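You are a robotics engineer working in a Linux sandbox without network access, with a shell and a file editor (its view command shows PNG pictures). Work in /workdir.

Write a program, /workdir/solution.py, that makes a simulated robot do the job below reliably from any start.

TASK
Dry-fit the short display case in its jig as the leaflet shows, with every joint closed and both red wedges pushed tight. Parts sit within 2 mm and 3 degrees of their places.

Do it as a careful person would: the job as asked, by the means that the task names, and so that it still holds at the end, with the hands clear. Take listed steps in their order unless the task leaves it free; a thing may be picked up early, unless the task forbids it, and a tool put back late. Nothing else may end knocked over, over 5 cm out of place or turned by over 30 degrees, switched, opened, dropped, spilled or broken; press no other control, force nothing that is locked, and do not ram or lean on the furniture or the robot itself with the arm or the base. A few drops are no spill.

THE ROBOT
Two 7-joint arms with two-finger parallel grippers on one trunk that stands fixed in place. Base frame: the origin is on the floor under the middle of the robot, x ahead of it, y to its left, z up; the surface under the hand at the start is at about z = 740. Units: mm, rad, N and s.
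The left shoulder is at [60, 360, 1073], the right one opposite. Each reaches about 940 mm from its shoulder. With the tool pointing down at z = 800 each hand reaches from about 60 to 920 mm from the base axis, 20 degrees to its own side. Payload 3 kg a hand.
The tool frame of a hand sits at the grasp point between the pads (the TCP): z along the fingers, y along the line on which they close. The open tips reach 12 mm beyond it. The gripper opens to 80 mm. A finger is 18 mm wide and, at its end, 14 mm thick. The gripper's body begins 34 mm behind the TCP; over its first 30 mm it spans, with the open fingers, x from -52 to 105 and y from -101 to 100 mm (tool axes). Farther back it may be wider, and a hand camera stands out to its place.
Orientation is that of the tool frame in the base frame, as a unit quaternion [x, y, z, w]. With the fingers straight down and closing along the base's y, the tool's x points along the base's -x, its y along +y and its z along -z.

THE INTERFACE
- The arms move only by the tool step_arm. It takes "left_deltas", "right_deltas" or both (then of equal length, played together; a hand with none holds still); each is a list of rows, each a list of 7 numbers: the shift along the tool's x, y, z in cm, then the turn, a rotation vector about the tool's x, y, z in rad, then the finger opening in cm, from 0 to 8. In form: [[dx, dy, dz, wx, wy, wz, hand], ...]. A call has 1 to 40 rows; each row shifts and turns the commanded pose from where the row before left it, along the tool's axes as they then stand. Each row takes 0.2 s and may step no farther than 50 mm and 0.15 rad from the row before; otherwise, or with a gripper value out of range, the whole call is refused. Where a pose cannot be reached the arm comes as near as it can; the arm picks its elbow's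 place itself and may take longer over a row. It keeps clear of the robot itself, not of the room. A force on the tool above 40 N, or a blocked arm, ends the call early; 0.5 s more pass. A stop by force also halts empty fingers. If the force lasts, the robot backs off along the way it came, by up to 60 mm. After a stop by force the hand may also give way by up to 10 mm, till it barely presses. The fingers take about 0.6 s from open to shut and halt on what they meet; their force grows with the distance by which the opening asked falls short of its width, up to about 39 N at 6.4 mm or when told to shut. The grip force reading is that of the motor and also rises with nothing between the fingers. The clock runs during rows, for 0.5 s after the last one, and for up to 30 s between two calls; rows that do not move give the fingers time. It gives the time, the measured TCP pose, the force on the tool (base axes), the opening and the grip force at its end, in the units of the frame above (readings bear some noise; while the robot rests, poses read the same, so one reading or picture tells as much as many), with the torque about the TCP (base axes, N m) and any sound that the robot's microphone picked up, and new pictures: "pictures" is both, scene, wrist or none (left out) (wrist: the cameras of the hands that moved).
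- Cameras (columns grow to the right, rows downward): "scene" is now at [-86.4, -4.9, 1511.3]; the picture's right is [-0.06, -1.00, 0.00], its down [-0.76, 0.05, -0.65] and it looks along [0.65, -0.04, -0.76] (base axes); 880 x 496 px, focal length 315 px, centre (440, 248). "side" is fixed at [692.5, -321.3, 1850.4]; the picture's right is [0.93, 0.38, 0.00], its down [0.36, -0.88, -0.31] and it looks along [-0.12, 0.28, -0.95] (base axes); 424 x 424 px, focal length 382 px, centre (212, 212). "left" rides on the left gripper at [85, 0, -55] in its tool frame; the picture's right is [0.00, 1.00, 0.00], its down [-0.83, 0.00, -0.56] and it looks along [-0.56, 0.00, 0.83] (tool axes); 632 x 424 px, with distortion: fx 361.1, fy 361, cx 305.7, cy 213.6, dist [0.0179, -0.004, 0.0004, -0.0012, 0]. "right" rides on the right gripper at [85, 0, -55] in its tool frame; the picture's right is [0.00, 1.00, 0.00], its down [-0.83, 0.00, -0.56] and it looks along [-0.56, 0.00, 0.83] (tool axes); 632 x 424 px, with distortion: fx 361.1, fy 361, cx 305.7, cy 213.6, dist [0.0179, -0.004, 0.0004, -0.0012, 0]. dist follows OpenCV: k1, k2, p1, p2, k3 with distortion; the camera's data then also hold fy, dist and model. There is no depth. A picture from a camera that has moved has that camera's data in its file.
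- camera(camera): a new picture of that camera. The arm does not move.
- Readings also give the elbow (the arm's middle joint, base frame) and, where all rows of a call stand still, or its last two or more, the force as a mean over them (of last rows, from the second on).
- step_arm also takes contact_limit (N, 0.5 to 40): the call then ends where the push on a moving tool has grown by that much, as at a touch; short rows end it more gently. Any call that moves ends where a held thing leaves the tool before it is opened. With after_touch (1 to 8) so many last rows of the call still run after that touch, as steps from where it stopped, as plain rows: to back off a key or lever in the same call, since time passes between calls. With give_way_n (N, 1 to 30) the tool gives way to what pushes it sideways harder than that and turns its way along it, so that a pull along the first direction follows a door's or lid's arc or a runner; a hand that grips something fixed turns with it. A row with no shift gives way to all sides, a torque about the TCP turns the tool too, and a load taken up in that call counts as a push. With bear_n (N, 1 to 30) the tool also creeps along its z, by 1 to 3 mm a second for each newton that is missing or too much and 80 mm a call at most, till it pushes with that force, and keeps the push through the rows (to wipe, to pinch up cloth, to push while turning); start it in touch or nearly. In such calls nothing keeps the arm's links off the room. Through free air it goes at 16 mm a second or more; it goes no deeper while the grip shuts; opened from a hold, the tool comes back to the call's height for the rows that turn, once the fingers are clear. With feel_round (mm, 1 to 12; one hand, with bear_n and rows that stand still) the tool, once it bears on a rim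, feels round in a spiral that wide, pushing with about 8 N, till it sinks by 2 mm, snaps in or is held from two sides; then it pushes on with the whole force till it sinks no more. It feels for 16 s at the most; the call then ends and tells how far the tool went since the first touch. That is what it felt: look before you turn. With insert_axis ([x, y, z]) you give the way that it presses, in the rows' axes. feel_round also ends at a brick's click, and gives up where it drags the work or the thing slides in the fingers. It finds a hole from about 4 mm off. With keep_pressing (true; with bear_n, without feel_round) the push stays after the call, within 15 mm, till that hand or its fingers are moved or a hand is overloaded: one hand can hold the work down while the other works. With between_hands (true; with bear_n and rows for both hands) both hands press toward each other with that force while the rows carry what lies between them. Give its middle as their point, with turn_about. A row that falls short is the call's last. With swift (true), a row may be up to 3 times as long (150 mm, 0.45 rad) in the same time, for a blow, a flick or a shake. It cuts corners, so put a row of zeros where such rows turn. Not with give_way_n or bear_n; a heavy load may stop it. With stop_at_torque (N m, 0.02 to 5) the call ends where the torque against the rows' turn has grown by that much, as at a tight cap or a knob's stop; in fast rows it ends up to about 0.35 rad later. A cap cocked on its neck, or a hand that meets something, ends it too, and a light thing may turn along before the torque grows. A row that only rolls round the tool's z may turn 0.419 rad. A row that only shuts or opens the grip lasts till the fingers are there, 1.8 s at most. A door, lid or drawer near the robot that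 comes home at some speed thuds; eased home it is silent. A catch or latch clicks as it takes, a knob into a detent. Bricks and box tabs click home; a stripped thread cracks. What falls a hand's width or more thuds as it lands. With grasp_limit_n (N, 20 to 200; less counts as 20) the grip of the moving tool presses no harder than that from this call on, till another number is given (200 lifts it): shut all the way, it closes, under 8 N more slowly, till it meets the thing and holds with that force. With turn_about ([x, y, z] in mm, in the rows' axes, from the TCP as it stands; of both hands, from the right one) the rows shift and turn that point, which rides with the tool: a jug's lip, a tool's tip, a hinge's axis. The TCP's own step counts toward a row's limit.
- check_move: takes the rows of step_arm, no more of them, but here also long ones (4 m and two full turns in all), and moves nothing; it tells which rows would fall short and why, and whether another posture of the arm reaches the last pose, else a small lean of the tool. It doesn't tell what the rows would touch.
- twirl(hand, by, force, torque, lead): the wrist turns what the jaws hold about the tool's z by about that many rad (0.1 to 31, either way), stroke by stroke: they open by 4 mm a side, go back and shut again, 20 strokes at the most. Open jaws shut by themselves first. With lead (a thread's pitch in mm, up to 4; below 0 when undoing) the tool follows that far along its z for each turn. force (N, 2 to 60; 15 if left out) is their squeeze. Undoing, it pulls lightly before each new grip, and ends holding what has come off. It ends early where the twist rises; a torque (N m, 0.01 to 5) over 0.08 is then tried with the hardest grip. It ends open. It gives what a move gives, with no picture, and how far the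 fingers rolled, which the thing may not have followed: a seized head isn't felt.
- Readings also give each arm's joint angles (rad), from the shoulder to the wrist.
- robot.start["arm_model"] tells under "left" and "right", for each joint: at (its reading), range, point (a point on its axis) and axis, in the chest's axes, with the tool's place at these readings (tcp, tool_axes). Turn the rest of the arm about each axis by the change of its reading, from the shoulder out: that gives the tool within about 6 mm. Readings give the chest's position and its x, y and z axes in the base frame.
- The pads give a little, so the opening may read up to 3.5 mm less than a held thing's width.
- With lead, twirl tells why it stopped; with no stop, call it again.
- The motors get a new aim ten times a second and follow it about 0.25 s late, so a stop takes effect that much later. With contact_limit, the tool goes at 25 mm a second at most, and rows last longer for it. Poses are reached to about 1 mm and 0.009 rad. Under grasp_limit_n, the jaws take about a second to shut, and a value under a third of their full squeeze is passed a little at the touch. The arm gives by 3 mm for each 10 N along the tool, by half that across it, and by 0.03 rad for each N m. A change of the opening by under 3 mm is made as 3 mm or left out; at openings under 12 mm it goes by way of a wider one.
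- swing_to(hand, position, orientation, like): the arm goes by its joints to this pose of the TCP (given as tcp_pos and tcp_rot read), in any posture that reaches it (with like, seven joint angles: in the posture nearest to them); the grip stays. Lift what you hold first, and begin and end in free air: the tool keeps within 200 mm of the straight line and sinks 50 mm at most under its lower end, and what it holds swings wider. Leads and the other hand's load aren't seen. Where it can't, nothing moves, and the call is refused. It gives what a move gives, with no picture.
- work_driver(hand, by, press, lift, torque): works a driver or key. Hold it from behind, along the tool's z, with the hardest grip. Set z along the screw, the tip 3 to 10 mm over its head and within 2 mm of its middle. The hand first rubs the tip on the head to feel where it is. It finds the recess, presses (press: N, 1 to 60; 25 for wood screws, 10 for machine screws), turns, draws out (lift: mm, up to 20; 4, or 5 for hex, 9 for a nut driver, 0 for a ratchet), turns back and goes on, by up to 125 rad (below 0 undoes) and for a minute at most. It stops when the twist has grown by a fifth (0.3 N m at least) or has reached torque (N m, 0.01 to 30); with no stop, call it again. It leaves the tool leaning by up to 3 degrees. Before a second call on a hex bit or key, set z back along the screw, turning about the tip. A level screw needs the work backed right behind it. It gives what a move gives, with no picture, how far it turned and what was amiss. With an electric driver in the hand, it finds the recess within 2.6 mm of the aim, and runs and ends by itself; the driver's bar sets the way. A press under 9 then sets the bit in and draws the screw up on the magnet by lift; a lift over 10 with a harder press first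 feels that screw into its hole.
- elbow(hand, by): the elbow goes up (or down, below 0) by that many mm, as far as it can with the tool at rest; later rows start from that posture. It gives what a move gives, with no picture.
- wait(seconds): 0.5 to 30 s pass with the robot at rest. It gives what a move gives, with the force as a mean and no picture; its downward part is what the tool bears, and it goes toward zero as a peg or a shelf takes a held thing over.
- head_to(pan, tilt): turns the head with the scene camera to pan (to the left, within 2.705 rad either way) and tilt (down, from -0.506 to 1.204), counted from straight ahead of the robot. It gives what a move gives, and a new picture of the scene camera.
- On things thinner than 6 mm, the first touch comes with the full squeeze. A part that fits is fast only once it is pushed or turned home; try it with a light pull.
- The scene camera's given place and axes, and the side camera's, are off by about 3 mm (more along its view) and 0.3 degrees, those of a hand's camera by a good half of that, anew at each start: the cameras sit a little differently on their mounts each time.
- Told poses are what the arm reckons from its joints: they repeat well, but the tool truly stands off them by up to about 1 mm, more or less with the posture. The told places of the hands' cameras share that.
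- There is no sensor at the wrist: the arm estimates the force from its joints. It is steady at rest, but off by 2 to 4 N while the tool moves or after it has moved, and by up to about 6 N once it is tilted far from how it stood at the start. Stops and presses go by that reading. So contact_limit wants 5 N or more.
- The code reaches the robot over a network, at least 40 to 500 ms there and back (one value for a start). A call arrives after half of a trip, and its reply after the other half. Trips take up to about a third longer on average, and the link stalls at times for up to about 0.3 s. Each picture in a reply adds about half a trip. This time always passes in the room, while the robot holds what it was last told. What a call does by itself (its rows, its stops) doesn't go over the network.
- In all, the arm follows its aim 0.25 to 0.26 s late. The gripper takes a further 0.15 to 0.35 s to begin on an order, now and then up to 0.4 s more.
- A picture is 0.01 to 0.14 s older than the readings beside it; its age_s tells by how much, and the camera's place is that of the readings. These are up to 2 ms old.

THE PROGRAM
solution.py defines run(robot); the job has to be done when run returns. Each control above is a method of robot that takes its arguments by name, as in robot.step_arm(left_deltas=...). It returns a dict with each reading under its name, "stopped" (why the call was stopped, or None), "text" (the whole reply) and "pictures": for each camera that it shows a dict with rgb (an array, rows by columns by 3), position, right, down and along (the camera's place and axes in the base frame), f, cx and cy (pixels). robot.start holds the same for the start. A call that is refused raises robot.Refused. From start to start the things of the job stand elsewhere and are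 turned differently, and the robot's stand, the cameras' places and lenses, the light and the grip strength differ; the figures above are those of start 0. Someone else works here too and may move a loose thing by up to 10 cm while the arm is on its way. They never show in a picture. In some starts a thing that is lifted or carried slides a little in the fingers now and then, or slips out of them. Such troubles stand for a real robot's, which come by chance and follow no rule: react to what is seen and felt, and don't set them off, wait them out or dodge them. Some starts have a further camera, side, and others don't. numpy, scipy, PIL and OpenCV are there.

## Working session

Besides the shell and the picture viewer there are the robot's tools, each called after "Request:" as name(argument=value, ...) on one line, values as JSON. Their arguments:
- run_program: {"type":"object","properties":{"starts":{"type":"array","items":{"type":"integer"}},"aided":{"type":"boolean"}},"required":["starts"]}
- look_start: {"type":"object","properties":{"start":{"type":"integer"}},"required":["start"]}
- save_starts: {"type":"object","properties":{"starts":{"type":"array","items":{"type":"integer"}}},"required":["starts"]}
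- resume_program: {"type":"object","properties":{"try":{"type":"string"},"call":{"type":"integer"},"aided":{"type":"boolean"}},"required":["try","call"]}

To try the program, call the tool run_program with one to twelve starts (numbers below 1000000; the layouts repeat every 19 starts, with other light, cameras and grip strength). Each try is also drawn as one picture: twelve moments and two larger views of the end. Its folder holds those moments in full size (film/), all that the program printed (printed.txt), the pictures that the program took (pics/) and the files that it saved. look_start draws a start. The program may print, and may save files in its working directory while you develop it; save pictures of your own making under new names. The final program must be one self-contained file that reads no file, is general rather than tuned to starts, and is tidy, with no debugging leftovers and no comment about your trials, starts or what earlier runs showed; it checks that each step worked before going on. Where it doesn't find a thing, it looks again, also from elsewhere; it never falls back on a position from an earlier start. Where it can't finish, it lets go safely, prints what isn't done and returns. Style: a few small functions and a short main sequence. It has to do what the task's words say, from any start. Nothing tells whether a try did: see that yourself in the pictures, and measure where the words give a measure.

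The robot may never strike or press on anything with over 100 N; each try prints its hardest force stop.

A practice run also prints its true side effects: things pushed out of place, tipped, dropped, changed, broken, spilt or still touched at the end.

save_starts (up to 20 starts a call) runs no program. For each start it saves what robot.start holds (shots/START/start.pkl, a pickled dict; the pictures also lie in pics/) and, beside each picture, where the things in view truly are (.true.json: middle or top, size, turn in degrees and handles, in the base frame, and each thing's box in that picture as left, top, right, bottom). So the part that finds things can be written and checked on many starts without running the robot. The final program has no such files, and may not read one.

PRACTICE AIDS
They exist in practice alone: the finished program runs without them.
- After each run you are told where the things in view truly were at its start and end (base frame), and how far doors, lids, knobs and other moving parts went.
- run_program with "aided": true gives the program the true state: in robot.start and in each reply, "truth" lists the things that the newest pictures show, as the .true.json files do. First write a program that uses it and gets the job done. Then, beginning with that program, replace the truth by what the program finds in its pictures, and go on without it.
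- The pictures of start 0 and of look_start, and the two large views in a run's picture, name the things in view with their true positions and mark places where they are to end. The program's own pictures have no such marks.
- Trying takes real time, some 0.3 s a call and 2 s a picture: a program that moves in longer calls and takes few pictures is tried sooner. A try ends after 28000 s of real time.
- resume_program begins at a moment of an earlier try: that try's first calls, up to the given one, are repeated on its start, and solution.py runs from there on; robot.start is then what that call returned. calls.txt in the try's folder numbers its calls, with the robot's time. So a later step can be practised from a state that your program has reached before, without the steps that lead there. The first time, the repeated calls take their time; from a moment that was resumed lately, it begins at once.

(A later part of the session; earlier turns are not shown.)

```bash
cd /workdir; cat src/b_vision.py src/c_find.py
```

```text
# ---------------------------------------------------------------- pictures

def camera_pose(picture):
    axes = np.column_stack([picture["right"], picture["down"], picture["along"]])
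    return from_twist(np.r_[picture["position"], Rotation.from_matrix(axes).as_rotvec()])


def finger_solids(opening):
    """Both fingers in the tool frame."""
    half = opening / 2
    return np.array([solid * [1, side, 1] for side in (-1, 1) for solid in (
        box(-9.5, 9.5, half, half + 14.5, -8, 12),
        prism([(half + 1, -8), (half + 16, -5), (half + 28, -36), (half + 1, -36)], -11, 11, (2, 0, 1)))])


class Mount:
    """The pose of a hand's camera in the tool frame, as told and as found, and how it renders grey."""

    def __init__(self, told):
        self.told, self.pose = told, told.copy()
        self.grey = None


class View:
    """One picture of a hand's camera, with the pose that the tool had."""

    def __init__(self, picture, mount, opening, place):
        self.told = camera_pose(picture) @ inv(mount.told)
        self.told[:3, 3] = place
        self.pose = self.told.copy()
        self.mount = mount
        self.lens = np.array([[picture["f"], 0, picture["cx"]], [0, picture.get("fy", picture["f"]), picture["cy"]],
                              [0, 0, 1]])
        rgb = np.asarray(picture["rgb"], np.float32)
        source = cv2.initUndistortRectifyMap(self.lens, np.array(picture.get("dist", [0.0] * 5)), None, self.lens,
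                                             rgb.shape[1::-1], cv2.CV_32FC1)
        self.image = cv2.remap(cv2.GaussianBlur(rgb, (0, 0), 0.6), *source, cv2.INTER_CUBIC)
        self.free = (ndimage.binary_erosion(self.image.max(-1) > 0, iterations=5)
                     & ~self.covered(apply(inv(mount.pose), finger_solids(opening)), 4))

    def camera(self):
        return self.pose @ self.mount.pose

    def project(self, points):
        """Pixels of points given in the camera's frame."""
        return points[..., :2] / np.maximum(points[..., 2:], 1) * self.lens.diagonal()[:2] + self.lens[:2, 2]

    def covered(self, solids, rim):
        """The pixels that solids, given in the camera's frame, cover together with a rim."""
        mask = np.zeros(self.image.shape[:2], np.uint8)
        for solid in solids:
            if solid[:, 2].min() > 20:
                cv2.fillConvexPoly(mask, cv2.convexHull(self.project(solid).round().astype(np.int32)), 1)
        return cv2.dilate(mask, np.ones((2 * rim + 1,) * 2, np.uint8)) > 0

    def shows(self, pixels):
        column, row = np.clip(pixels.round(), 0, np.array(self.free.shape[::-1]) - 1).astype(int).T
        return self.free[row, column]

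    @staticmethod
    def sample(pixels, image):
        flat = pixels.reshape(len(pixels), -1, 2).astype(np.float32)
        values = cv2.remap(image, flat, None, cv2.INTER_CUBIC, borderMode=cv2.BORDER_REPLICATE)
        return values.reshape(*pixels.shape[:-1], -1)

    def placed(self, body):
        """The pose of a body in the camera's frame."""
        return inv(self.mount.pose if body.hand else self.camera()) @ body.pose

    def visible(self, body, bodies):
        """The numbers of a body's edge points that the picture shows; fewer of them where it is far."""
        local = apply(self.placed(body), body.shape.points)
        stride = (local[:, 2] / 60).round().clip(1, 4)
        seen = np.flatnonzero((np.arange(len(local)) % stride == 0) & (local[:, 2] > 20)
                              & self.shows(self.project(local)))
        for other in bodies:
            solids = apply(self.placed(other), other.shape.solids)
            outline, pixels = self.project(solids.reshape(-1, 3)), self.project(local[seen])
            behind = ((pixels > outline.min(0)) & (pixels < outline.max(0))).all(1) | (solids[..., 2].min() < 20)
            if behind.any():
                behind[behind] = hidden(local[seen[behind]], np.zeros(3), solids)
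                seen = seen[~behind]
        return seen

    def edges(self, body, seen, reach):
        """For the seen edge points: the way across them, how far off the picture's edge is, and how strong.

        The offset counts in pixels, or in steps of 0.45 mm where the body is so near that these are longer.
        """
        at = self.placed(body)
        points = apply(at, body.shape.points[seen])
        pixels = self.project(points)
        along = self.project(points + body.shape.directions[seen] @ at[:3, :3].T) - pixels
        along /= np.maximum(norm(along, axis=1, keepdims=True), 1e-6)
        across = along[:, ::-1] * [1, -1] * np.maximum(0.45 * self.lens[0, 0] / points[:, 2:], 1)
        steps = np.arange(-reach - 1, reach + 1.01, 0.5)
        strips = (pixels[:, None, None] + steps[:, None, None] * across[:, None, None]
                  + np.arange(-2, 3)[:, None] * along[:, None, None])
        profile = np.log(self.sample(strips, self.image).mean(2).clip(0) + 25)
        slope = norm(profile[:, 2:] - profile[:, :-2], axis=-1)
        before, here, after = slope[:, :-2], slope[:, 1:-1], slope[:, 2:]
        merit = ((here >= before) & (here >= after)) * np.minimum(here, 0.15)
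        best = np.arange(len(points)), (merit * np.exp(-0.5 * (steps[2:-2] / reach) ** 2)).argmax(1)
        bend = np.minimum(before[best] - 2 * here[best] + after[best], -1e-6)
        offset = steps[2:-2][best[1]] + np.clip(0.25 * (before[best] - after[best]) / bend, -0.25, 0.25)
        return across / (across ** 2).sum(1, keepdims=True).clip(1), offset, merit[best] / 0.15


def edge_terms(view, body, seen, reach):
    """Weighted pixel errors of a body's edges, and how they change with each pose they rest on."""
    across, offset, strength = view.edges(body, seen, reach)
    weight = np.sqrt(0.5 * strength * (strength > 0.3) / (1 + (3 * offset / reach) ** 2) ** 2)
    local = apply(view.placed(body), body.shape.points[seen])
    depth = local[:, 2:]
    pull = np.c_[across, -(across * local[:, :2]).sum(1, keepdims=True) / depth] * view.lens[0, 0] / depth
    chain = {body: (inv(view.placed(body)), 1), view.mount: (np.eye(4), -1)}
    if not body.hand:
        chain[view] = (view.mount.pose, -1)
    slopes = {}
    for owner, (frame, sign) in chain.items():
        force = pull @ frame[:3, :3].T
        slopes[owner] = sign * weight[:, None] * np.c_[force, np.cross(apply(frame, local), force)]
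    return weight * offset, slopes


def fit(views, used, bodies, slack, reaches, expected=()):
    """Move the poses named in slack till the used bodies lie on the edges seen.

    Each has its spread round where it is at first, or round the pose that expected gives for it.
    """
    owners = list(slack)
    first = [dict(expected).get(owner, owner.pose) for owner in owners]
    firmness = 1 / np.concatenate([slack[owner] for owner in owners]) ** 2
    for stage, reach in enumerate(reaches):
        if stage % 3 == 0:
            pairs = [(view, body, view.visible(body, bodies)) for view in views for body in used]
        moved = np.concatenate([to_twist(inv(at) @ owner.pose) for at, owner in zip(first, owners)])
        normal, right = np.diag(firmness), -firmness * moved
        for view, body, seen in pairs:
            if len(seen) > 3:
                errors, slopes = edge_terms(view, body, seen, reach)
                rows = np.hstack([slopes.get(owner, np.zeros((len(errors), 6))) for owner in owners])
                normal, right = normal + rows.T @ rows, right + rows.T @ errors
        for owner, step in zip(owners, np.linalg.solve(normal, right).reshape(-1, 6)):
            owner.pose = owner.pose @ from_twist(step)


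def spread(xy, z, tilt, yaw):
    return np.array([xy, xy, z, tilt, tilt, yaw])


def matches(views, body, bodies):
    """For each edge point of a body that a view should show: whether it does."""
    hits = [np.zeros(0, bool)]
    for view in views:
        seen = view.visible(body, bodies)
        if len(seen):
            _, offset, strength = view.edges(body, seen, 2)
            hits.append((abs(offset) < 1) & (strength > 0.3))
    return np.concatenate(hits)


def support(hits):
    return hits.mean() if len(hits) > 15 else 0.0

# ---------------------------------------------------------------- finding things

TABLE = 740.0
FLOOR = TABLE - 10
NEAR_RIGHT, FAR_LEFT = np.array([280, -650]), np.array([1080, 850])
BENCH = box(-165, 420, -600, 600, -1, 1)
CELL = 2.0
SEATED, LEVEL, ASKEW = spread(3, 0.5, 0.005, 0.02), spread(6, 0.7, 0.004, 0.1), spread(6, 6, 0.15, 0.1)

# A tint is red over green, green over blue and brightness, against the table's grey, with their leeways.
CHERRY = (0.47, 0.38, 0.13), (0.13, 0.15, 0.45)
WALNUT = (0.30, 0.19, -0.37), (0.13, 0.14, 0.45)
MAPLE = (0.09, 0.17, 0.65), (0.11, 0.11, 0.3)
RED = (0.96, 0.29, -0.26), (0.3, 0.25, 0.6)
GREY = (0.05, 0.10, 0.25), (0.12, 0.14, 0.6)
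WHITE = (0.02, 0.03, 0.65), (0.12, 0.14, 0.42)

# The top face looked for: its tint and size, its height over the thing's foot, and that foot's over the table.
Look = namedtuple("Look", "count tint size top foot")
LOOKS = {
    "jig": Look(1, GREY, (116, 282), 6, 12),
    "side": Look(2, CHERRY, (320, 16), 52, 0),
    "end": Look(2, CHERRY, (160, 16), 52, 0),
    "board": Look(6, WALNUT, (139, 47), 5.2, 16),
    "wedge": Look(2, RED, (80, 40), 24, 0),
    "divider": Look(7, MAPLE, (139, 6), 39.8, 9),
}


def tinted(view, tint, shade=0.0):
    """For each pixel, from 0 to 1: how well it has this tint, in full light or in so much shade."""
    red, green, blue = cv2.split(np.log(view.image.clip(2) / view.mount.grey))
    wanted, leeway = np.float32(tint)
    error = cv2.merge([red - green, green - blue, (red + green + blue) / 3]) - wanted
    error[..., 2] -= error[..., 2].clip(-shade, 0)
    return 1 / (1 + ((error / leeway) ** 2).sum(-1) ** 2)


def level_map(views, layers, corner, span, cell, nearness):
    """The mean of what a layer of each view shows of a level plane, with rows along x and columns along y."""
    shape = tuple(int(length / cell) for length in span)
    total, count = np.zeros((2, *shape), np.float32)
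    for view, layer in zip(views, layers):
        warp = view.lens @ (inv(view.camera()) @ pose(*corner))[:3, [1, 0, 3]] * [cell, cell, 1]
        like, shown = (cv2.warpPerspective(np.float32(image), warp, shape[::-1], flags=cv2.WARP_INVERSE_MAP | 1)
                       for image in (layer, view.free))
        depth = np.add.outer(warp[2, 1] * np.arange(shape[0]), warp[2, 0] * np.arange(shape[1])) + warp[2, 2]
        weight = shown * (depth > 50) * (300 / depth.clip(50)) ** nearness
        total += weight * like
        count += weight
    return total / np.maximum(count, 1.5 if nearness == 1 else 1e-6)


def template(size, yaw):
    """Weights that sum to one over a turned rectangle and to minus one over a rim round it."""
    half = np.ceil((norm(size) / 2 + 14) / CELL)
    x, y = np.mgrid[-half:half + 1, -half:half + 1] * CELL
    gap = np.maximum(abs(x * np.cos(yaw) + y * np.sin(yaw)) - size[0] / 2,
                     abs(y * np.cos(yaw) - x * np.sin(yaw)) - size[1] / 2)
    top, rim = gap < 0, (gap > 2) & (gap < 12)
    return np.float32(top / top.sum() - rim / rim.sum())


def candidates(views, look):
    """Poses at which such a thing seems to stand in its usual way, the likeliest first."""
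    corner = np.r_[NEAR_RIGHT, TABLE + look.foot + look.top]
    like = level_map(views, [tinted(view, look.tint) for view in views], corner, FAR_LEFT - NEAR_RIGHT, CELL, 3)
    yaws = np.radians(np.arange(-90, 90, 3))
    scores = np.array([cv2.filter2D(like, -1, template(look.size, yaw), borderType=cv2.BORDER_CONSTANT)
                       for yaw in yaws])
    best = scores.max(0)
    peaks = np.argwhere((best >= cv2.dilate(best, np.ones((15, 15)))) & (best > 0.2))
    for row, column in sorted(peaks, key=lambda peak: -best[tuple(peak)])[:look.count + 12]:
        yield pose(*corner + [CELL * row, CELL * column, -look.top], yaws[scores[:, row, column].argmax()])


def clearest(views, body, count):
    """The views that show the most of a body, in the most detail."""
    def worth(view):
        local = apply(view.placed(body), body.shape.points)
        return (view.shows(view.project(local)) / local[:, 2].clip(50) ** 2).sum()

    return sorted(views, key=worth, reverse=True)[:count]


def best_fit(views, body, poses, others, slack=LEVEL):
    """Fit a body to the views from each of these poses and keep the best, the first if in doubt; gives its support."""
    results, others = [], [other for other in others if other is not body] + [body]
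    for body.pose in poses:
        loose = [copy(view) for view in views]
        fit(loose, [body], others, {body: slack, **{view: spread(0.3, 0.3, 0.0005, 0.0005) for view in loose}},
            (7, 5, 4, 3, 2, 2))
        hits = matches(loose, body, others)
        results.append(((support(hits) - 0.3) * len(hits) - 2 * bool(results), support(hits), body.pose))
    _, score, body.pose = max(results, key=lambda result: result[0])
    return score


def nudges(sizes):
    """Small moves of a thing, once and twice these sizes along and about each of its axes."""
    return [np.eye(4)] + [from_twist(step * times) for step in np.diag(sizes) if step.any() for times in (-1, 1, -2, 2)]


def track(views, body, others, slack=LEVEL, sizes=(4, 2, 0, 0, 0, 0.04)):
    """Fit a body to the views from round where it is thought to be; gives its support."""
    for _ in range(2):
        score = best_fit(views, body, [body.pose @ nudge for nudge in nudges(sizes)], others, slack)
        if score > 0.8:
            break
    return score


def overlap(body, other):
    """Whether a body's middle line runs through another body."""
    core = body.shape.middle + np.outer([-0.3, 0, 0.3], (body.shape.high - body.shape.low) * [1, 0, 0])
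    return clearance(apply(body.pose, core), other.solids()).min() < 1


def find(views, kind, known):
    """The things of a kind that stand in their usual way, apart from the known bodies."""
    found, turns = [], (0,) if kind in REVERSIBLE else (0, np.pi)
    for at in candidates(views, LOOKS[kind]):
        body = Body(kind, at)
        near = clearest(views, body, 4)
        for shifts in ([(0, 0)], product((0, -5, 5), repeat=2)):
            if len(found) < LOOKS[kind].count and not any(overlap(Body(kind, at), other) for other in known + found):
                poses = [at @ pose(x, y, 0, turn) for (x, y), turn in product(shifts, turns)]
                score = best_fit(near, body, poses, known + found)
                if score > (0.85 if len(poses) <= 2 else 0.72) and not any(overlap(body, other) for other in found):
                    found.append(body)
                if score < 0.3 or body in found:
                    break
    return found


def evidence(view, kind, known):
    """For each pixel: how much it speaks for one more part of this kind, or below zero against it."""
    def uncovered(kinds):
        return ~view.covered([solid for body in known if body.kind in kinds
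                              for solid in apply(view.placed(body), body.shape.solids)], 3)

    tint = LOOKS[kind].tint
    like = tinted(view, tint, 0.6)
    return (like * uncovered(["leaflet"] + [other for other, look in LOOKS.items() if look.tint is tint])
            - (1 - like) * uncovered(("side", "end", "divider", "leaflet")))


def hunt(views, kind, known, corner, span, cell):
    """The poses in which a part, however it lies, best fills the evidence over an area: a random search."""
    layers = [evidence(view, kind, known) for view in views]
    volume = np.stack([level_map(views, layers, np.r_[corner, height], span, cell, 1)
                       for height in np.arange(FLOOR, TABLE + 125, cell)], -1)
    columns = np.indices((*volume.shape[:2], 1))[..., 0].T.swapaxes(0, 1) * cell + np.r_[corner, known[0].pose[2, 3]]
    volume[clearance(apply(inv(known[0].pose), columns.reshape(-1, 3)), BENCH[None]).reshape(volume.shape[:2]) > 10] = -1
    shape, random, count = SHAPES[kind], np.random.default_rng(), 4000
    outline = Shape([box(*np.c_[shape.low - shape.middle, shape.high - shape.middle].ravel())]).points
    outline = outline[::len(outline) // 50]
    outward = np.sign(outline) * (abs(outline) > abs(outline).max(0) - 0.1)
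    odds = volume.clip(1e-3).ravel().astype(float) ** 3
    places = np.column_stack(np.unravel_index(random.choice(len(odds), count, p=odds / odds.sum()), volume.shape)) * 1.0
    turns = Rotation.from_euler("xyz", random.uniform(-1, 1, (count, 3)) * [np.pi, 0.5, np.pi]).as_matrix()
    radii = (shape.high - shape.low)[[[1, 2], [0, 2], [0, 1]]].max(1) / 2
    for stride in (10, 6, 3, 1.5):
        field, scores = ndimage.gaussian_filter(volume, stride / cell / 3), np.full(count, -np.inf)
        points = np.r_[outline - outward * min(stride, 2), outline + outward * (2 + stride)] / cell
        for _ in range(16):
            steps = random.normal(size=(count, 6)) * random.uniform(0, stride, (count, 1))
            moved, turned = places + steps[:, :3] / cell, turns @ Rotation.from_rotvec(steps[:, 3:] / radii).as_matrix()
            cells = (turned @ points.T + moved[..., None]).transpose(1, 0, 2)
            inside, outside = np.hsplit(ndimage.map_coordinates(field, cells, order=1, cval=-1), 2)
            trial = inside.mean(1) - 0.6 * outside.mean(1)
            better = trial > scores
            places[better], turns[better], scores[better] = moved[better], turned[better], trial[better]
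        best = np.argsort(-scores)[:count // 2]
        places, turns, count = places[best], turns[best], len(best)
    poses = []
    for place, turn in zip(places, turns):
        at = pose(*np.r_[corner, FLOOR] + place * cell)
        at[:3, :3] = turn
        if len(poses) < 5 and all(norm((at - other)[:3, 3]) + 25 * norm(abs(at[:3, :3].T @ other[:3, :3]) - np.eye(3)) > 6
                                  for other in poses):
            poses.append(at)
    return poses


def on_table(kind, at):
    """The poses nearest to this one in which a part lies flat on the table; all count from its middle."""
    half = (SHAPES[kind].high - SHAPES[kind].low) / 2
    return [pose(*at[:2, 3], TABLE + half[2 - face % 2], np.arctan2(at[1, 0], at[0, 0]) + turn, 0, face * QUARTER)
            for face, turn in product(range(4), (0, np.pi))]


def find_fallen(views, kind, known, place):
    """A part near a place, in whatever pose; None if the views do not bear one out."""
    foot = pose(*-SHAPES[kind].middle)
    flips = [np.eye(4)] + [pose(yaw=np.pi), pose(pitch=np.pi), pose(roll=np.pi)] * (kind not in REVERSIBLE)
    poses = [at @ flip for at, flip in product(hunt(views, kind, known, place - 220, (440, 440), CELL), flips)]
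    body = Body(kind, poses[0] @ foot)
    near, score = clearest(views, body, 6), 0
    for _ in range(6):
        last = score
        score = best_fit(near, body, [at @ foot for at in poses + on_table(kind, poses[0])], known, ASKEW)
        if score < last + 0.01:
            break
        poses = [body.pose @ inv(foot) @ change for change in flips + nudges((5, 5, 5, 0.2, 0.05, 0.05))[1:]]
    if kind in REVERSIBLE and body.pose[2, 2] < 0:
        body.pose = body.pose @ inv(foot) @ pose(roll=np.pi) @ foot
    log("  fallen", kind, show(body.pose), round(score, 2))
    return body if score > 0.7 and not any(overlap(body, other) for other in known) else None


def rack_under(parts):
    """The rack in which these parts lie, side by side."""
    yaw = np.median([wrap(2 * yaw_of(part.pose)) / 2 for part in parts])
    return Body(parts[0].kind + " rack", pose(*np.mean([part.pose[:2, 3] for part in parts], 0), TABLE, yaw))


def calibrate(views, jig):
    """Find how the cameras sit on the hands, and the jig's exact place, from many views of the jig."""
    jig.pose = pose(*jig.pose[:2, 3], TABLE + 12, yaw_of(jig.pose))
    locked = []
    for view in views:
        seen = Body("jig", jig.pose)
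        if track([view], seen, [], spread(5, 5, 0.005, 0.005), (4, 4, 0, 0, 0, 0)) > 0.5:
            view.pose = jig.pose @ inv(seen.pose) @ view.pose
            locked.append(view)
    slack = {jig: spread(5, 0.3, 0.0005, 0.03), **{view.mount: spread(2, 2, 0.004, 0.004) for view in locked},
             **{view: spread(0.4, 0.4, 0.0007, 0.0007) for view in locked}}
    fit(locked, [jig], [jig], slack, (3, 3, 3, 2, 2, 2), {view: view.told for view in locked})
    log("calibrated", len(locked), show(jig.pose), [round(support(matches([view], jig, [jig])), 2) for view in views[-6:]])


def find_leaflet(views, jig):
    """The leaflet's pose behind the jig: white inside its foot and flanks, and not white outside."""
    corners = SHAPES["leaflet"].solids[0]
    foot, up = (corners[0] + corners[4]) / 2, corners[3] - corners[0]
    border = ([(0, y, 0.02, 0) for y in np.linspace(-200, 200, 15)]
              + [(rise, 210 * side, 0, -6 * side) for rise in np.linspace(0.05, 0.65, 10) for side in (-1, 1)])
    pairs = np.array([[foot + (rise + sign * rise_in) * up + [0, y + sign * y_in, 0] for sign in (1, -1)]
                      for rise, y, rise_in, y_in in border])
    trials = [jig.pose @ pose(x, y, TABLE - jig.pose[2, 3], yaw) for x in range(110, 400, 6)
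              for y in range(-150, 151, 6) for yaw in np.radians(range(-12, 13, 3))]
    points = np.array([apply(trial, pairs) for trial in trials], np.float32)
    score = 0
    for view in views:
        pixels = view.project(apply(np.float32(inv(view.camera())), points))
        white = view.sample(pixels, np.where(view.free, tinted(view, WHITE), np.nan))
        score += np.nansum(white[:, :, 0, 0] - white[:, :, 1, 0], 1)
    return Body("leaflet", trials[np.argmax(score)])
```

```bash
cd /workdir; cat src/d_hand.py src/e_plan.py
```

```text
# ---------------------------------------------------------------- the hands

DOWN = np.diag([-1.0, 1.0, -1.0, 1.0])
TIP, FLANGE = 12.5, 207


def tool_pose(x, y, z, yaw=0.0, pitch=0.0):
    """Fingers down; with yaw 0 the camera is on the robot's side, and pitch makes it look steeper."""
    return pose(x, y, z, yaw, pitch) @ DOWN


def raised(at, height):
    return pose(z=height) @ at


@lru_cache(None)
def gripper(opening):
    """The gripper's body and fingers in the tool frame."""
    return Shape([box(-52, 105, -101, 101, -110, -34), *finger_solids(opening)], 5)


class Hand:
    def __init__(self, robot, name):
        self.robot, self.name = robot, name
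        self.side = 1 if name == "left" else -1
        self.shoulder = np.add(robot.start["chest position"], robot.start["arm_model"][name]["point"][0])
        self.drift, self.lag = np.eye(4), np.zeros(3)
        self.opening, self.load = 80.0, None
        self.read(robot.start)
        self.posture = self.joints
        self.aim = self.told.copy()
        self.mount = Mount(inv(self.told) @ camera_pose(robot.start["pictures"][name]))

    def read(self, reply):
        turn = Rotation.from_quat(reply[self.name + "_tcp_rot"]).as_rotvec()
        self.told = from_twist(np.r_[reply[self.name + "_tcp_pos"], turn])
        self.width = reply[self.name + "_gripper_width"]
        self.force = np.array(reply[self.name + "_wrist_force"])
        self.joints = [float(angle) for angle in reply[self.name + "_joint angles"]]
        self.reply = reply

    def where(self):
        """The tool's pose, with the drift between the arm's reckoning and the jig taken out."""
        return inv(self.drift) @ self.told

    def bearing(self, at):
        return np.arctan2(*(at[:3, 3] - self.shoulder)[1::-1])

    def roll(self, at):
        """How far the wrist's last joint is from the middle of its range with the tool at this pose."""
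        return wrap(yaw_of(at) - self.bearing(at) + self.side * np.pi / 4)

    def spare(self, at):
        """How much farther the arm could stretch with the tool at this pose."""
        flange = at[:3, 3] - FLANGE * at[:3, 2] - self.shoulder
        along = flange @ at[:3, 2]
        return 719 - np.hypot(norm(flange - along * at[:3, 2]) - 88, along)

    def drawn_in(self, at):
        """This pose, or one nearer to the shoulder if it is hard to reach."""
        while self.spare(at) < 12:
            at = pose(*(self.shoulder - at[:3, 3])[:2] * 0.01) @ at
        return at

    def path(self, start, goal, step):
        """Poses that lead from one to another, with the wrist rolling the way that its range allows."""
        turn = self.roll(goal) + self.bearing(goal) - self.roll(start) - self.bearing(start)
        tilt = to_twist(inv(pose(yaw=turn) @ start) @ goal)[3:]
        shift = goal[:3, 3] - start[:3, 3]
        count = int(np.ceil(max(norm(shift) / step, (abs(turn) + norm(tilt)) / min(0.14, step / 60), 1)))
        for share in np.arange(1, count + 1) / count:
            at = pose(yaw=share * turn) @ start @ from_twist(np.r_[0, 0, 0, share * tilt])
            at[:3, 3] = start[:3, 3] + share * shift
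            yield at

    def row(self, at):
        """The row that takes the aim to this pose, in the whole tenths of a mm that the robot keeps."""
        twist = to_twist(inv(self.aim) @ at)
        twist = np.r_[twist[:3].round(1), twist[3:].round(4)]
        self.aim = self.aim @ from_twist(twist)
        return [*map(float, (twist * [0.1, 0.1, 0.1, 1, 1, 1]).round(4)), self.opening / 10]

    def move(self, *goals, step=35.0, rest=0, **options):
        """Go through these poses; tells whether the arm got there without a stop."""
        rows = [self.row(at) for goal in goals for at in self.path(self.aim, pose(*self.lag) @ self.drift @ goal, step)]
        rows += [[0.0] * 6 + [self.opening / 10]] * rest
        for first in range(0, len(rows), 40):
            self.read(self.robot.step_arm(**{self.name + "_deltas": rows[first:first + 40]}, **options))
            stopped = self.reply["stopped"] or "out of reach" in self.reply["text"]
            if stopped:
                log("  STOP", (self.reply["stopped"] or " ".join(l for l in self.reply["text"].split("\n") if "reach" in l))[:110], self.force, self.told[:3, 3])
                self.aim = self.told.copy()
            if self.load and ("left the tool" in self.reply["text"] or not self.holding(self.load)):
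                self.load = None
                raise Trouble(f"a part slipped out of the {self.name} hand")
            if stopped:
                return False
        return True

    def go(self, *goals, step=35.0):
        """A move through free air, after which the aim is drawn toward what the arm tells."""
        self.lag = np.zeros(3)
        if not self.move(*goals, step=step, rest=1):
            raise Trouble(f"the {self.name} arm stopped on its way: {self.reply['stopped'] or 'out of reach'}")
        self.aim = self.aim @ from_twist(0.25 * to_twist(inv(self.aim) @ self.told))

    def wound(self):
        """Whether the elbow has wandered far round from its first posture."""
        return abs(self.joints[2]) > 1

    def unwind(self):
        log("  unwind", self.name, np.array(self.joints))
        place = {"position": self.told[:3, 3].tolist(), "orientation": Rotation.from_matrix(self.told[:3, :3]).as_quat().tolist()}
        with suppress(self.robot.Refused):
            self.read(self.robot.swing_to(hand=self.name, like=self.posture, **place))
            self.aim = self.told.copy()
        log("  unwound", np.array(self.joints), self.told[:3, 3], self.reply["stopped"])

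    def steer(self, goals, axes):
        """Slide through poses; after each, aim ahead by what friction holds the tool back along these axes."""
        for goal in goals:
            if not self.move(goal, step=2, rest=1, contact_limit=15):
                return False
            log("    steer", (self.where() - goal)[:3, 3], self.force)
            self.lag = (self.lag + 0.7 * (goal - self.where())[:3, 3] * axes).clip(-2, 2)
        return True

    def grip(self, opening):
        self.opening, self.load = float(opening), None
        self.move(rest=3)

    def holding(self, width):
        return abs(self.width - width) < 0.12 * width + 1.5

    def look(self):
        reply = self.robot.camera(camera=self.name)
        view = View(reply["pictures"][self.name], self.mount, self.width, self.told[:3, 3])
        view.pose = inv(self.drift) @ view.told
        return view

# ---------------------------------------------------------------- choosing a grasp

# Width across the pads and the play to open with; the pads' line in the part's frame; and the choices of
# height, of place along the part, of pitch in the pads, and of tipping or twisting the part as they close.
Grip = namedtuple("Grip", "width play line heights offsets pitches tips twists")
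LEANS = np.radians([0, -10, 10, -20, 20, -26, 26])
TIPS = np.radians([0, -6, 6, -12, 12, -17, 17, -22, 22])
GRIPS = {
    "side": Grip(16, 10, pose(), (43, 50), (0, -36, 36, -72, 72), LEANS[:5], TIPS, (0,)),
    "end": Grip(16, 10, pose(), (43, 50), (0, -30, 30), LEANS[:5], TIPS, (0,)),
    "board": Grip(47.6, 10, pose(), (14.3,), (-64, 64), (0,), (0,), (0,)),
    "wedge": Grip(38, 10, pose(y=2.8, yaw=-0.07), (23, 29), (0, -18, 18), np.r_[LEANS[:5], -0.52, 0.52], TIPS[:5],
                  (0, -0.25, 0.25, -0.5, 0.5)),
    "divider": Grip(5.8, 8, pose(), (34,), (0, -20, 20, -40, 40), LEANS[:5], (0,), (0,)),
}

EASY, DEAR, HOPELESS = 45, 70, 1000

# The tool's pose in a part's frame as it is held and as it is picked, the face of the part that is down,
# the width between the pads and the opening to pick it with.
Way = namedtuple("Way", "hold pick face width opening cost")
Grasp = namedtuple("Grasp", "hand part way goal cost")


def section(kind, face):
    """The width and height of a part that lies on one of its four long faces, of which 0 is its proper foot."""
    return (GRIPS[kind].width, SHAPES[kind].high[2])[::-1 if face % 2 else 1]


def sole(kind, face):
    """The middle of that face in the part's frame, with z into the part."""
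    middle = GRIPS[kind].line @ pose(z=SHAPES[kind].high[2] / 2)
    return middle @ pose(roll=face * QUARTER) @ pose(z=-section(kind, face)[1] / 2)


def uprightness(part, face=0):
    return (part.pose @ sole(part.kind, face))[2, 2]


def ways_of(grip, kind, face):
    """The ways to hold a part between the pads that a grip's choices give."""
    ways, top = [], section(kind, face)[1]
    for height, offset, pitch, tip, twist, turn in product(*grip[3:], (0, np.pi)):
        hold = grip.line @ tool_pose(offset, 0, height, turn, pitch)
        depth, slant = top - height + TIP, grip.width / 2 * abs(np.tan(tip))
        pivot = grip.line @ pose(offset, 0, top - depth / 2)
        rise = max(slant - (top - depth / 2) * (1 - np.cos(tip)), 0)
        pick = pivot @ pose(z=rise, yaw=twist, roll=tip) @ inv(pivot) @ hold
        opening = grip.width / np.cos(tip) / np.cos(twist) + depth * abs(np.tan(tip)) + 22 * abs(np.tan(twist))
        cost = height - grip.heights[0] + 0.4 * abs(offset) + 100 * abs(pitch) + 120 * abs(tip) + 80 * abs(twist)
        if depth - slant - rise > 2.5:
            ways += [Way(pose(yaw=flip) @ hold, pick, face, grip.width, round(opening + grip.play), cost)
                     for flip in ((0, np.pi) if kind in REVERSIBLE and not face else (0,))]
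    return ways


@lru_cache(None)
def holds(kind):
    """The ways to hold a part for fitting it."""
    return ways_of(GRIPS[kind], kind, 0)


@lru_cache(None)
def rescue_holds(kind, face):
    """The ways to hold a part that has fallen on this face, some of them with little play."""
    (width, top), far = section(kind, face), min(SHAPES[kind].high[0] - 7, 56)
    low = max(top - 9, 14.3)
    grip = Grip(width, 10, sole(kind, face), (low, low + 1.2, low + 6, top + 8.5),
                far * np.array([0, -0.5, 0.5, -1, 1]), LEANS, TIPS[:5], (0,))
    ways = ways_of(grip, kind, face)
    return ways + [way._replace(opening=way.opening - 6, cost=way.cost + 20) for way in ways]


def gap(shape, at, bodies, least=10.0):
    """The distance between a shape at this pose and the bodies, where it is under the least one given."""
    points = apply(at, shape.points)
    low, high = points.min(0) - least, points.max(0) + least
    for body in bodies:
        solids = body.solids()
        if (solids.min((0, 1)) < high).all() and (solids.max((0, 1)) > low).all():
            least = min(least, clearance(points, solids).min(),
                        clearance(apply(inv(at) @ body.pose, body.shape.points[::5]), shape.solids).min())
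    return least


def room(opening, at, bodies):
    """How far the gripper keeps from the bodies and the table."""
    shape = gripper(opening)
    height = apply(at, shape.solids)[..., 2].min() - TABLE + 0.6
    return gap(shape, at, bodies, min(height, 10)) if height > 0 else height


def strain(hand, at, spare):
    """A cost for working near the arm's limits, and an endless one beyond them."""
    left, roll = hand.spare(at) - spare, np.degrees(abs(hand.roll(at)))
    if left < 0 or roll > 155 or at[2, 2] > -0.65 or at[0, 3] - FLANGE * at[0, 2] < 320:
        return np.inf
    return max(30 - left, 0) + max(roll - 100, 0) / 3


def can_pick(part, way, others):
    """Whether the gripper has room round a part."""
    return (clearance(apply(inv(way.hold), part.shape.points), gripper(way.opening).solids[:1]).min() > 2
            and room(way.opening, part.pose @ way.pick, others) > 2)


def can_put(way, goal, others):
    """Whether the gripper has room to let a part go at a pose."""
    return room(round(way.width + 8), goal @ way.hold, others) > 0.5


def plan(hands, parts, ways, goal, bodies, dearest=HOPELESS):
    """The cheapest grasp that brings one of the parts to a pose, or just lifts it, if there is any."""
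    options = []
    for hand, part, way in product(hands, parts, [way for way in ways if way.cost < dearest]):
        cost = way.cost + strain(hand, part.pose @ way.pick, 6)
        if cost < dearest and goal is not None:
            cost += strain(hand, goal @ way.hold, 14)
            cost += 3 * abs(yaw_of(goal @ way.hold)) + 0.01 * norm((part.pose - goal)[:2, 3])
        if cost < dearest:
            options.append(Grasp(hand, part, way, goal, cost))
    for grasp in sorted(options, key=price):
        others = [body for body in bodies if body is not grasp.part]
        if can_pick(grasp.part, grasp.way, others) and (goal is None or can_put(grasp.way, goal, others)):
            return grasp
    return None


def price(grasp):
    return grasp.cost if grasp else HOPELESS


def half_taken(kind, way):
    """The half of a part's length, 1 or -1, to which the gripper's body keeps; 0 if it is over the middle."""
    along = apply(inv(GRIPS[kind].line) @ way.hold, gripper(0).solids[0])[:, 0]
    return int(along.min() > 0.5) - int(along.max() < -0.5)


def taking_way(kind, given):
    """The way for the other hand to take a held part by its free half, a quarter turn nearer to upright."""
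    face = 1 if given.face == 2 else 0
    on_table = pose(z=TABLE) @ inv(sole(kind, face))
    return next(way for way in sorted(rescue_holds(kind, face), key=price)
                if half_taken(kind, way) == -half_taken(kind, given) and can_put(way, on_table, []))


def spots(part, face, others, area):
    """Free places to stand a part on this face within an area of the table, the least changed first."""
    def cells(points):
        return ((points[..., :2] - NEAR_RIGHT) / CELL).round().astype(np.int32).clip(0, np.array(free.shape) - 1)

    free = np.zeros(((FAR_LEFT - NEAR_RIGHT) / CELL).astype(int), np.uint8)
    cv2.fillConvexPoly(free, cv2.convexHull(cells(area)[:, ::-1].copy()), 1)
    for solid in [solid for body in others for solid in body.solids()]:
        cv2.fillConvexPoly(free, cv2.convexHull(cells(solid)[:, ::-1].copy()), 0)
    free = ndimage.distance_transform_edt(np.pad(free[1:-1, 1:-1], 1)) * CELL > section(part.kind, face)[0] / 2 + 12
    near, found = part.pose @ sole(part.kind, face), []
    places = near[:2, 3] + np.mgrid[-500:501:25, -700:701:25].reshape(2, -1).T
    for turn in np.radians(range(-165, 181, 15)):
        middle_line = apply(pose(yaw=yaw_of(near) + turn), np.outer(np.linspace(-1, 1, 17), [part.shape.high[0], 0, 0]))
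        fits = free[tuple(cells(places[:, None] + middle_line[:, :2]).T)].all(0)
        found += [(norm(place - near[:2, 3]) + 70 * abs(turn), *place, turn) for place in places[fits]]
    for _, x, y, turn in sorted(found):
        yield pose(x, y, TABLE, yaw_of(near) + turn) @ inv(sole(part.kind, face))


def removal(hands, part, suits, bodies, area):
    """A grasp that takes a part to the nearest free place that suits."""
    others = [body for body in bodies if body is not part]
    standing = [body for body in others if not body.foreseen]
    lift = plan(hands, [part], holds(part.kind), None, standing)
    if lift is None:
        return None
    ways = [way for way in holds(part.kind) if way.cost < lift.cost + 25
            and min(strain(hand, part.pose @ way.pick, 6) for hand in hands) < np.inf and can_pick(part, way, standing)]
    for spot in spots(part, 0, others, area):
        grasp = plan(hands, [part], ways, spot, standing, lift.cost + 25)
        if grasp and suits(Body(part.kind, spot), others):
            return grasp
    return None


def rearrangement(hands, wanted, goal, bodies, area):
    """The easiest move of a loose part that helps to fetch one of the wanted parts: of itself or of one in its way."""
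    ways, standing = holds(wanted[0].kind), [body for body in bodies if not body.foreseen]

    def handy(moved, others):
        return plan(hands, [moved], ways, goal, [body for body in others if not body.foreseen], EASY)

    def aside(moved, others):
        return (gap(moved.shape, moved.pose, wanted, 110) >= 110
                and plan(hands, [moved], holds(moved.kind), None, others, EASY))

    lift = price(plan(hands, wanted, ways, None, standing))
    moves = [removal(hands, part, handy, bodies, area) for part in wanted if part.kind not in REVERSIBLE]
    for part in standing if lift > EASY else ():
        if part.kind in ("side", "end", "wedge") and not part.fitted and gap(part.shape, part.pose, wanted, 110) < 110:
            if part not in wanted and price(plan(hands, wanted, ways, None, [body for body in standing if body is not part])) < lift - 15:
                moves.append(removal(hands, part, aside, bodies, area))
    return min(moves, key=price, default=None)
```

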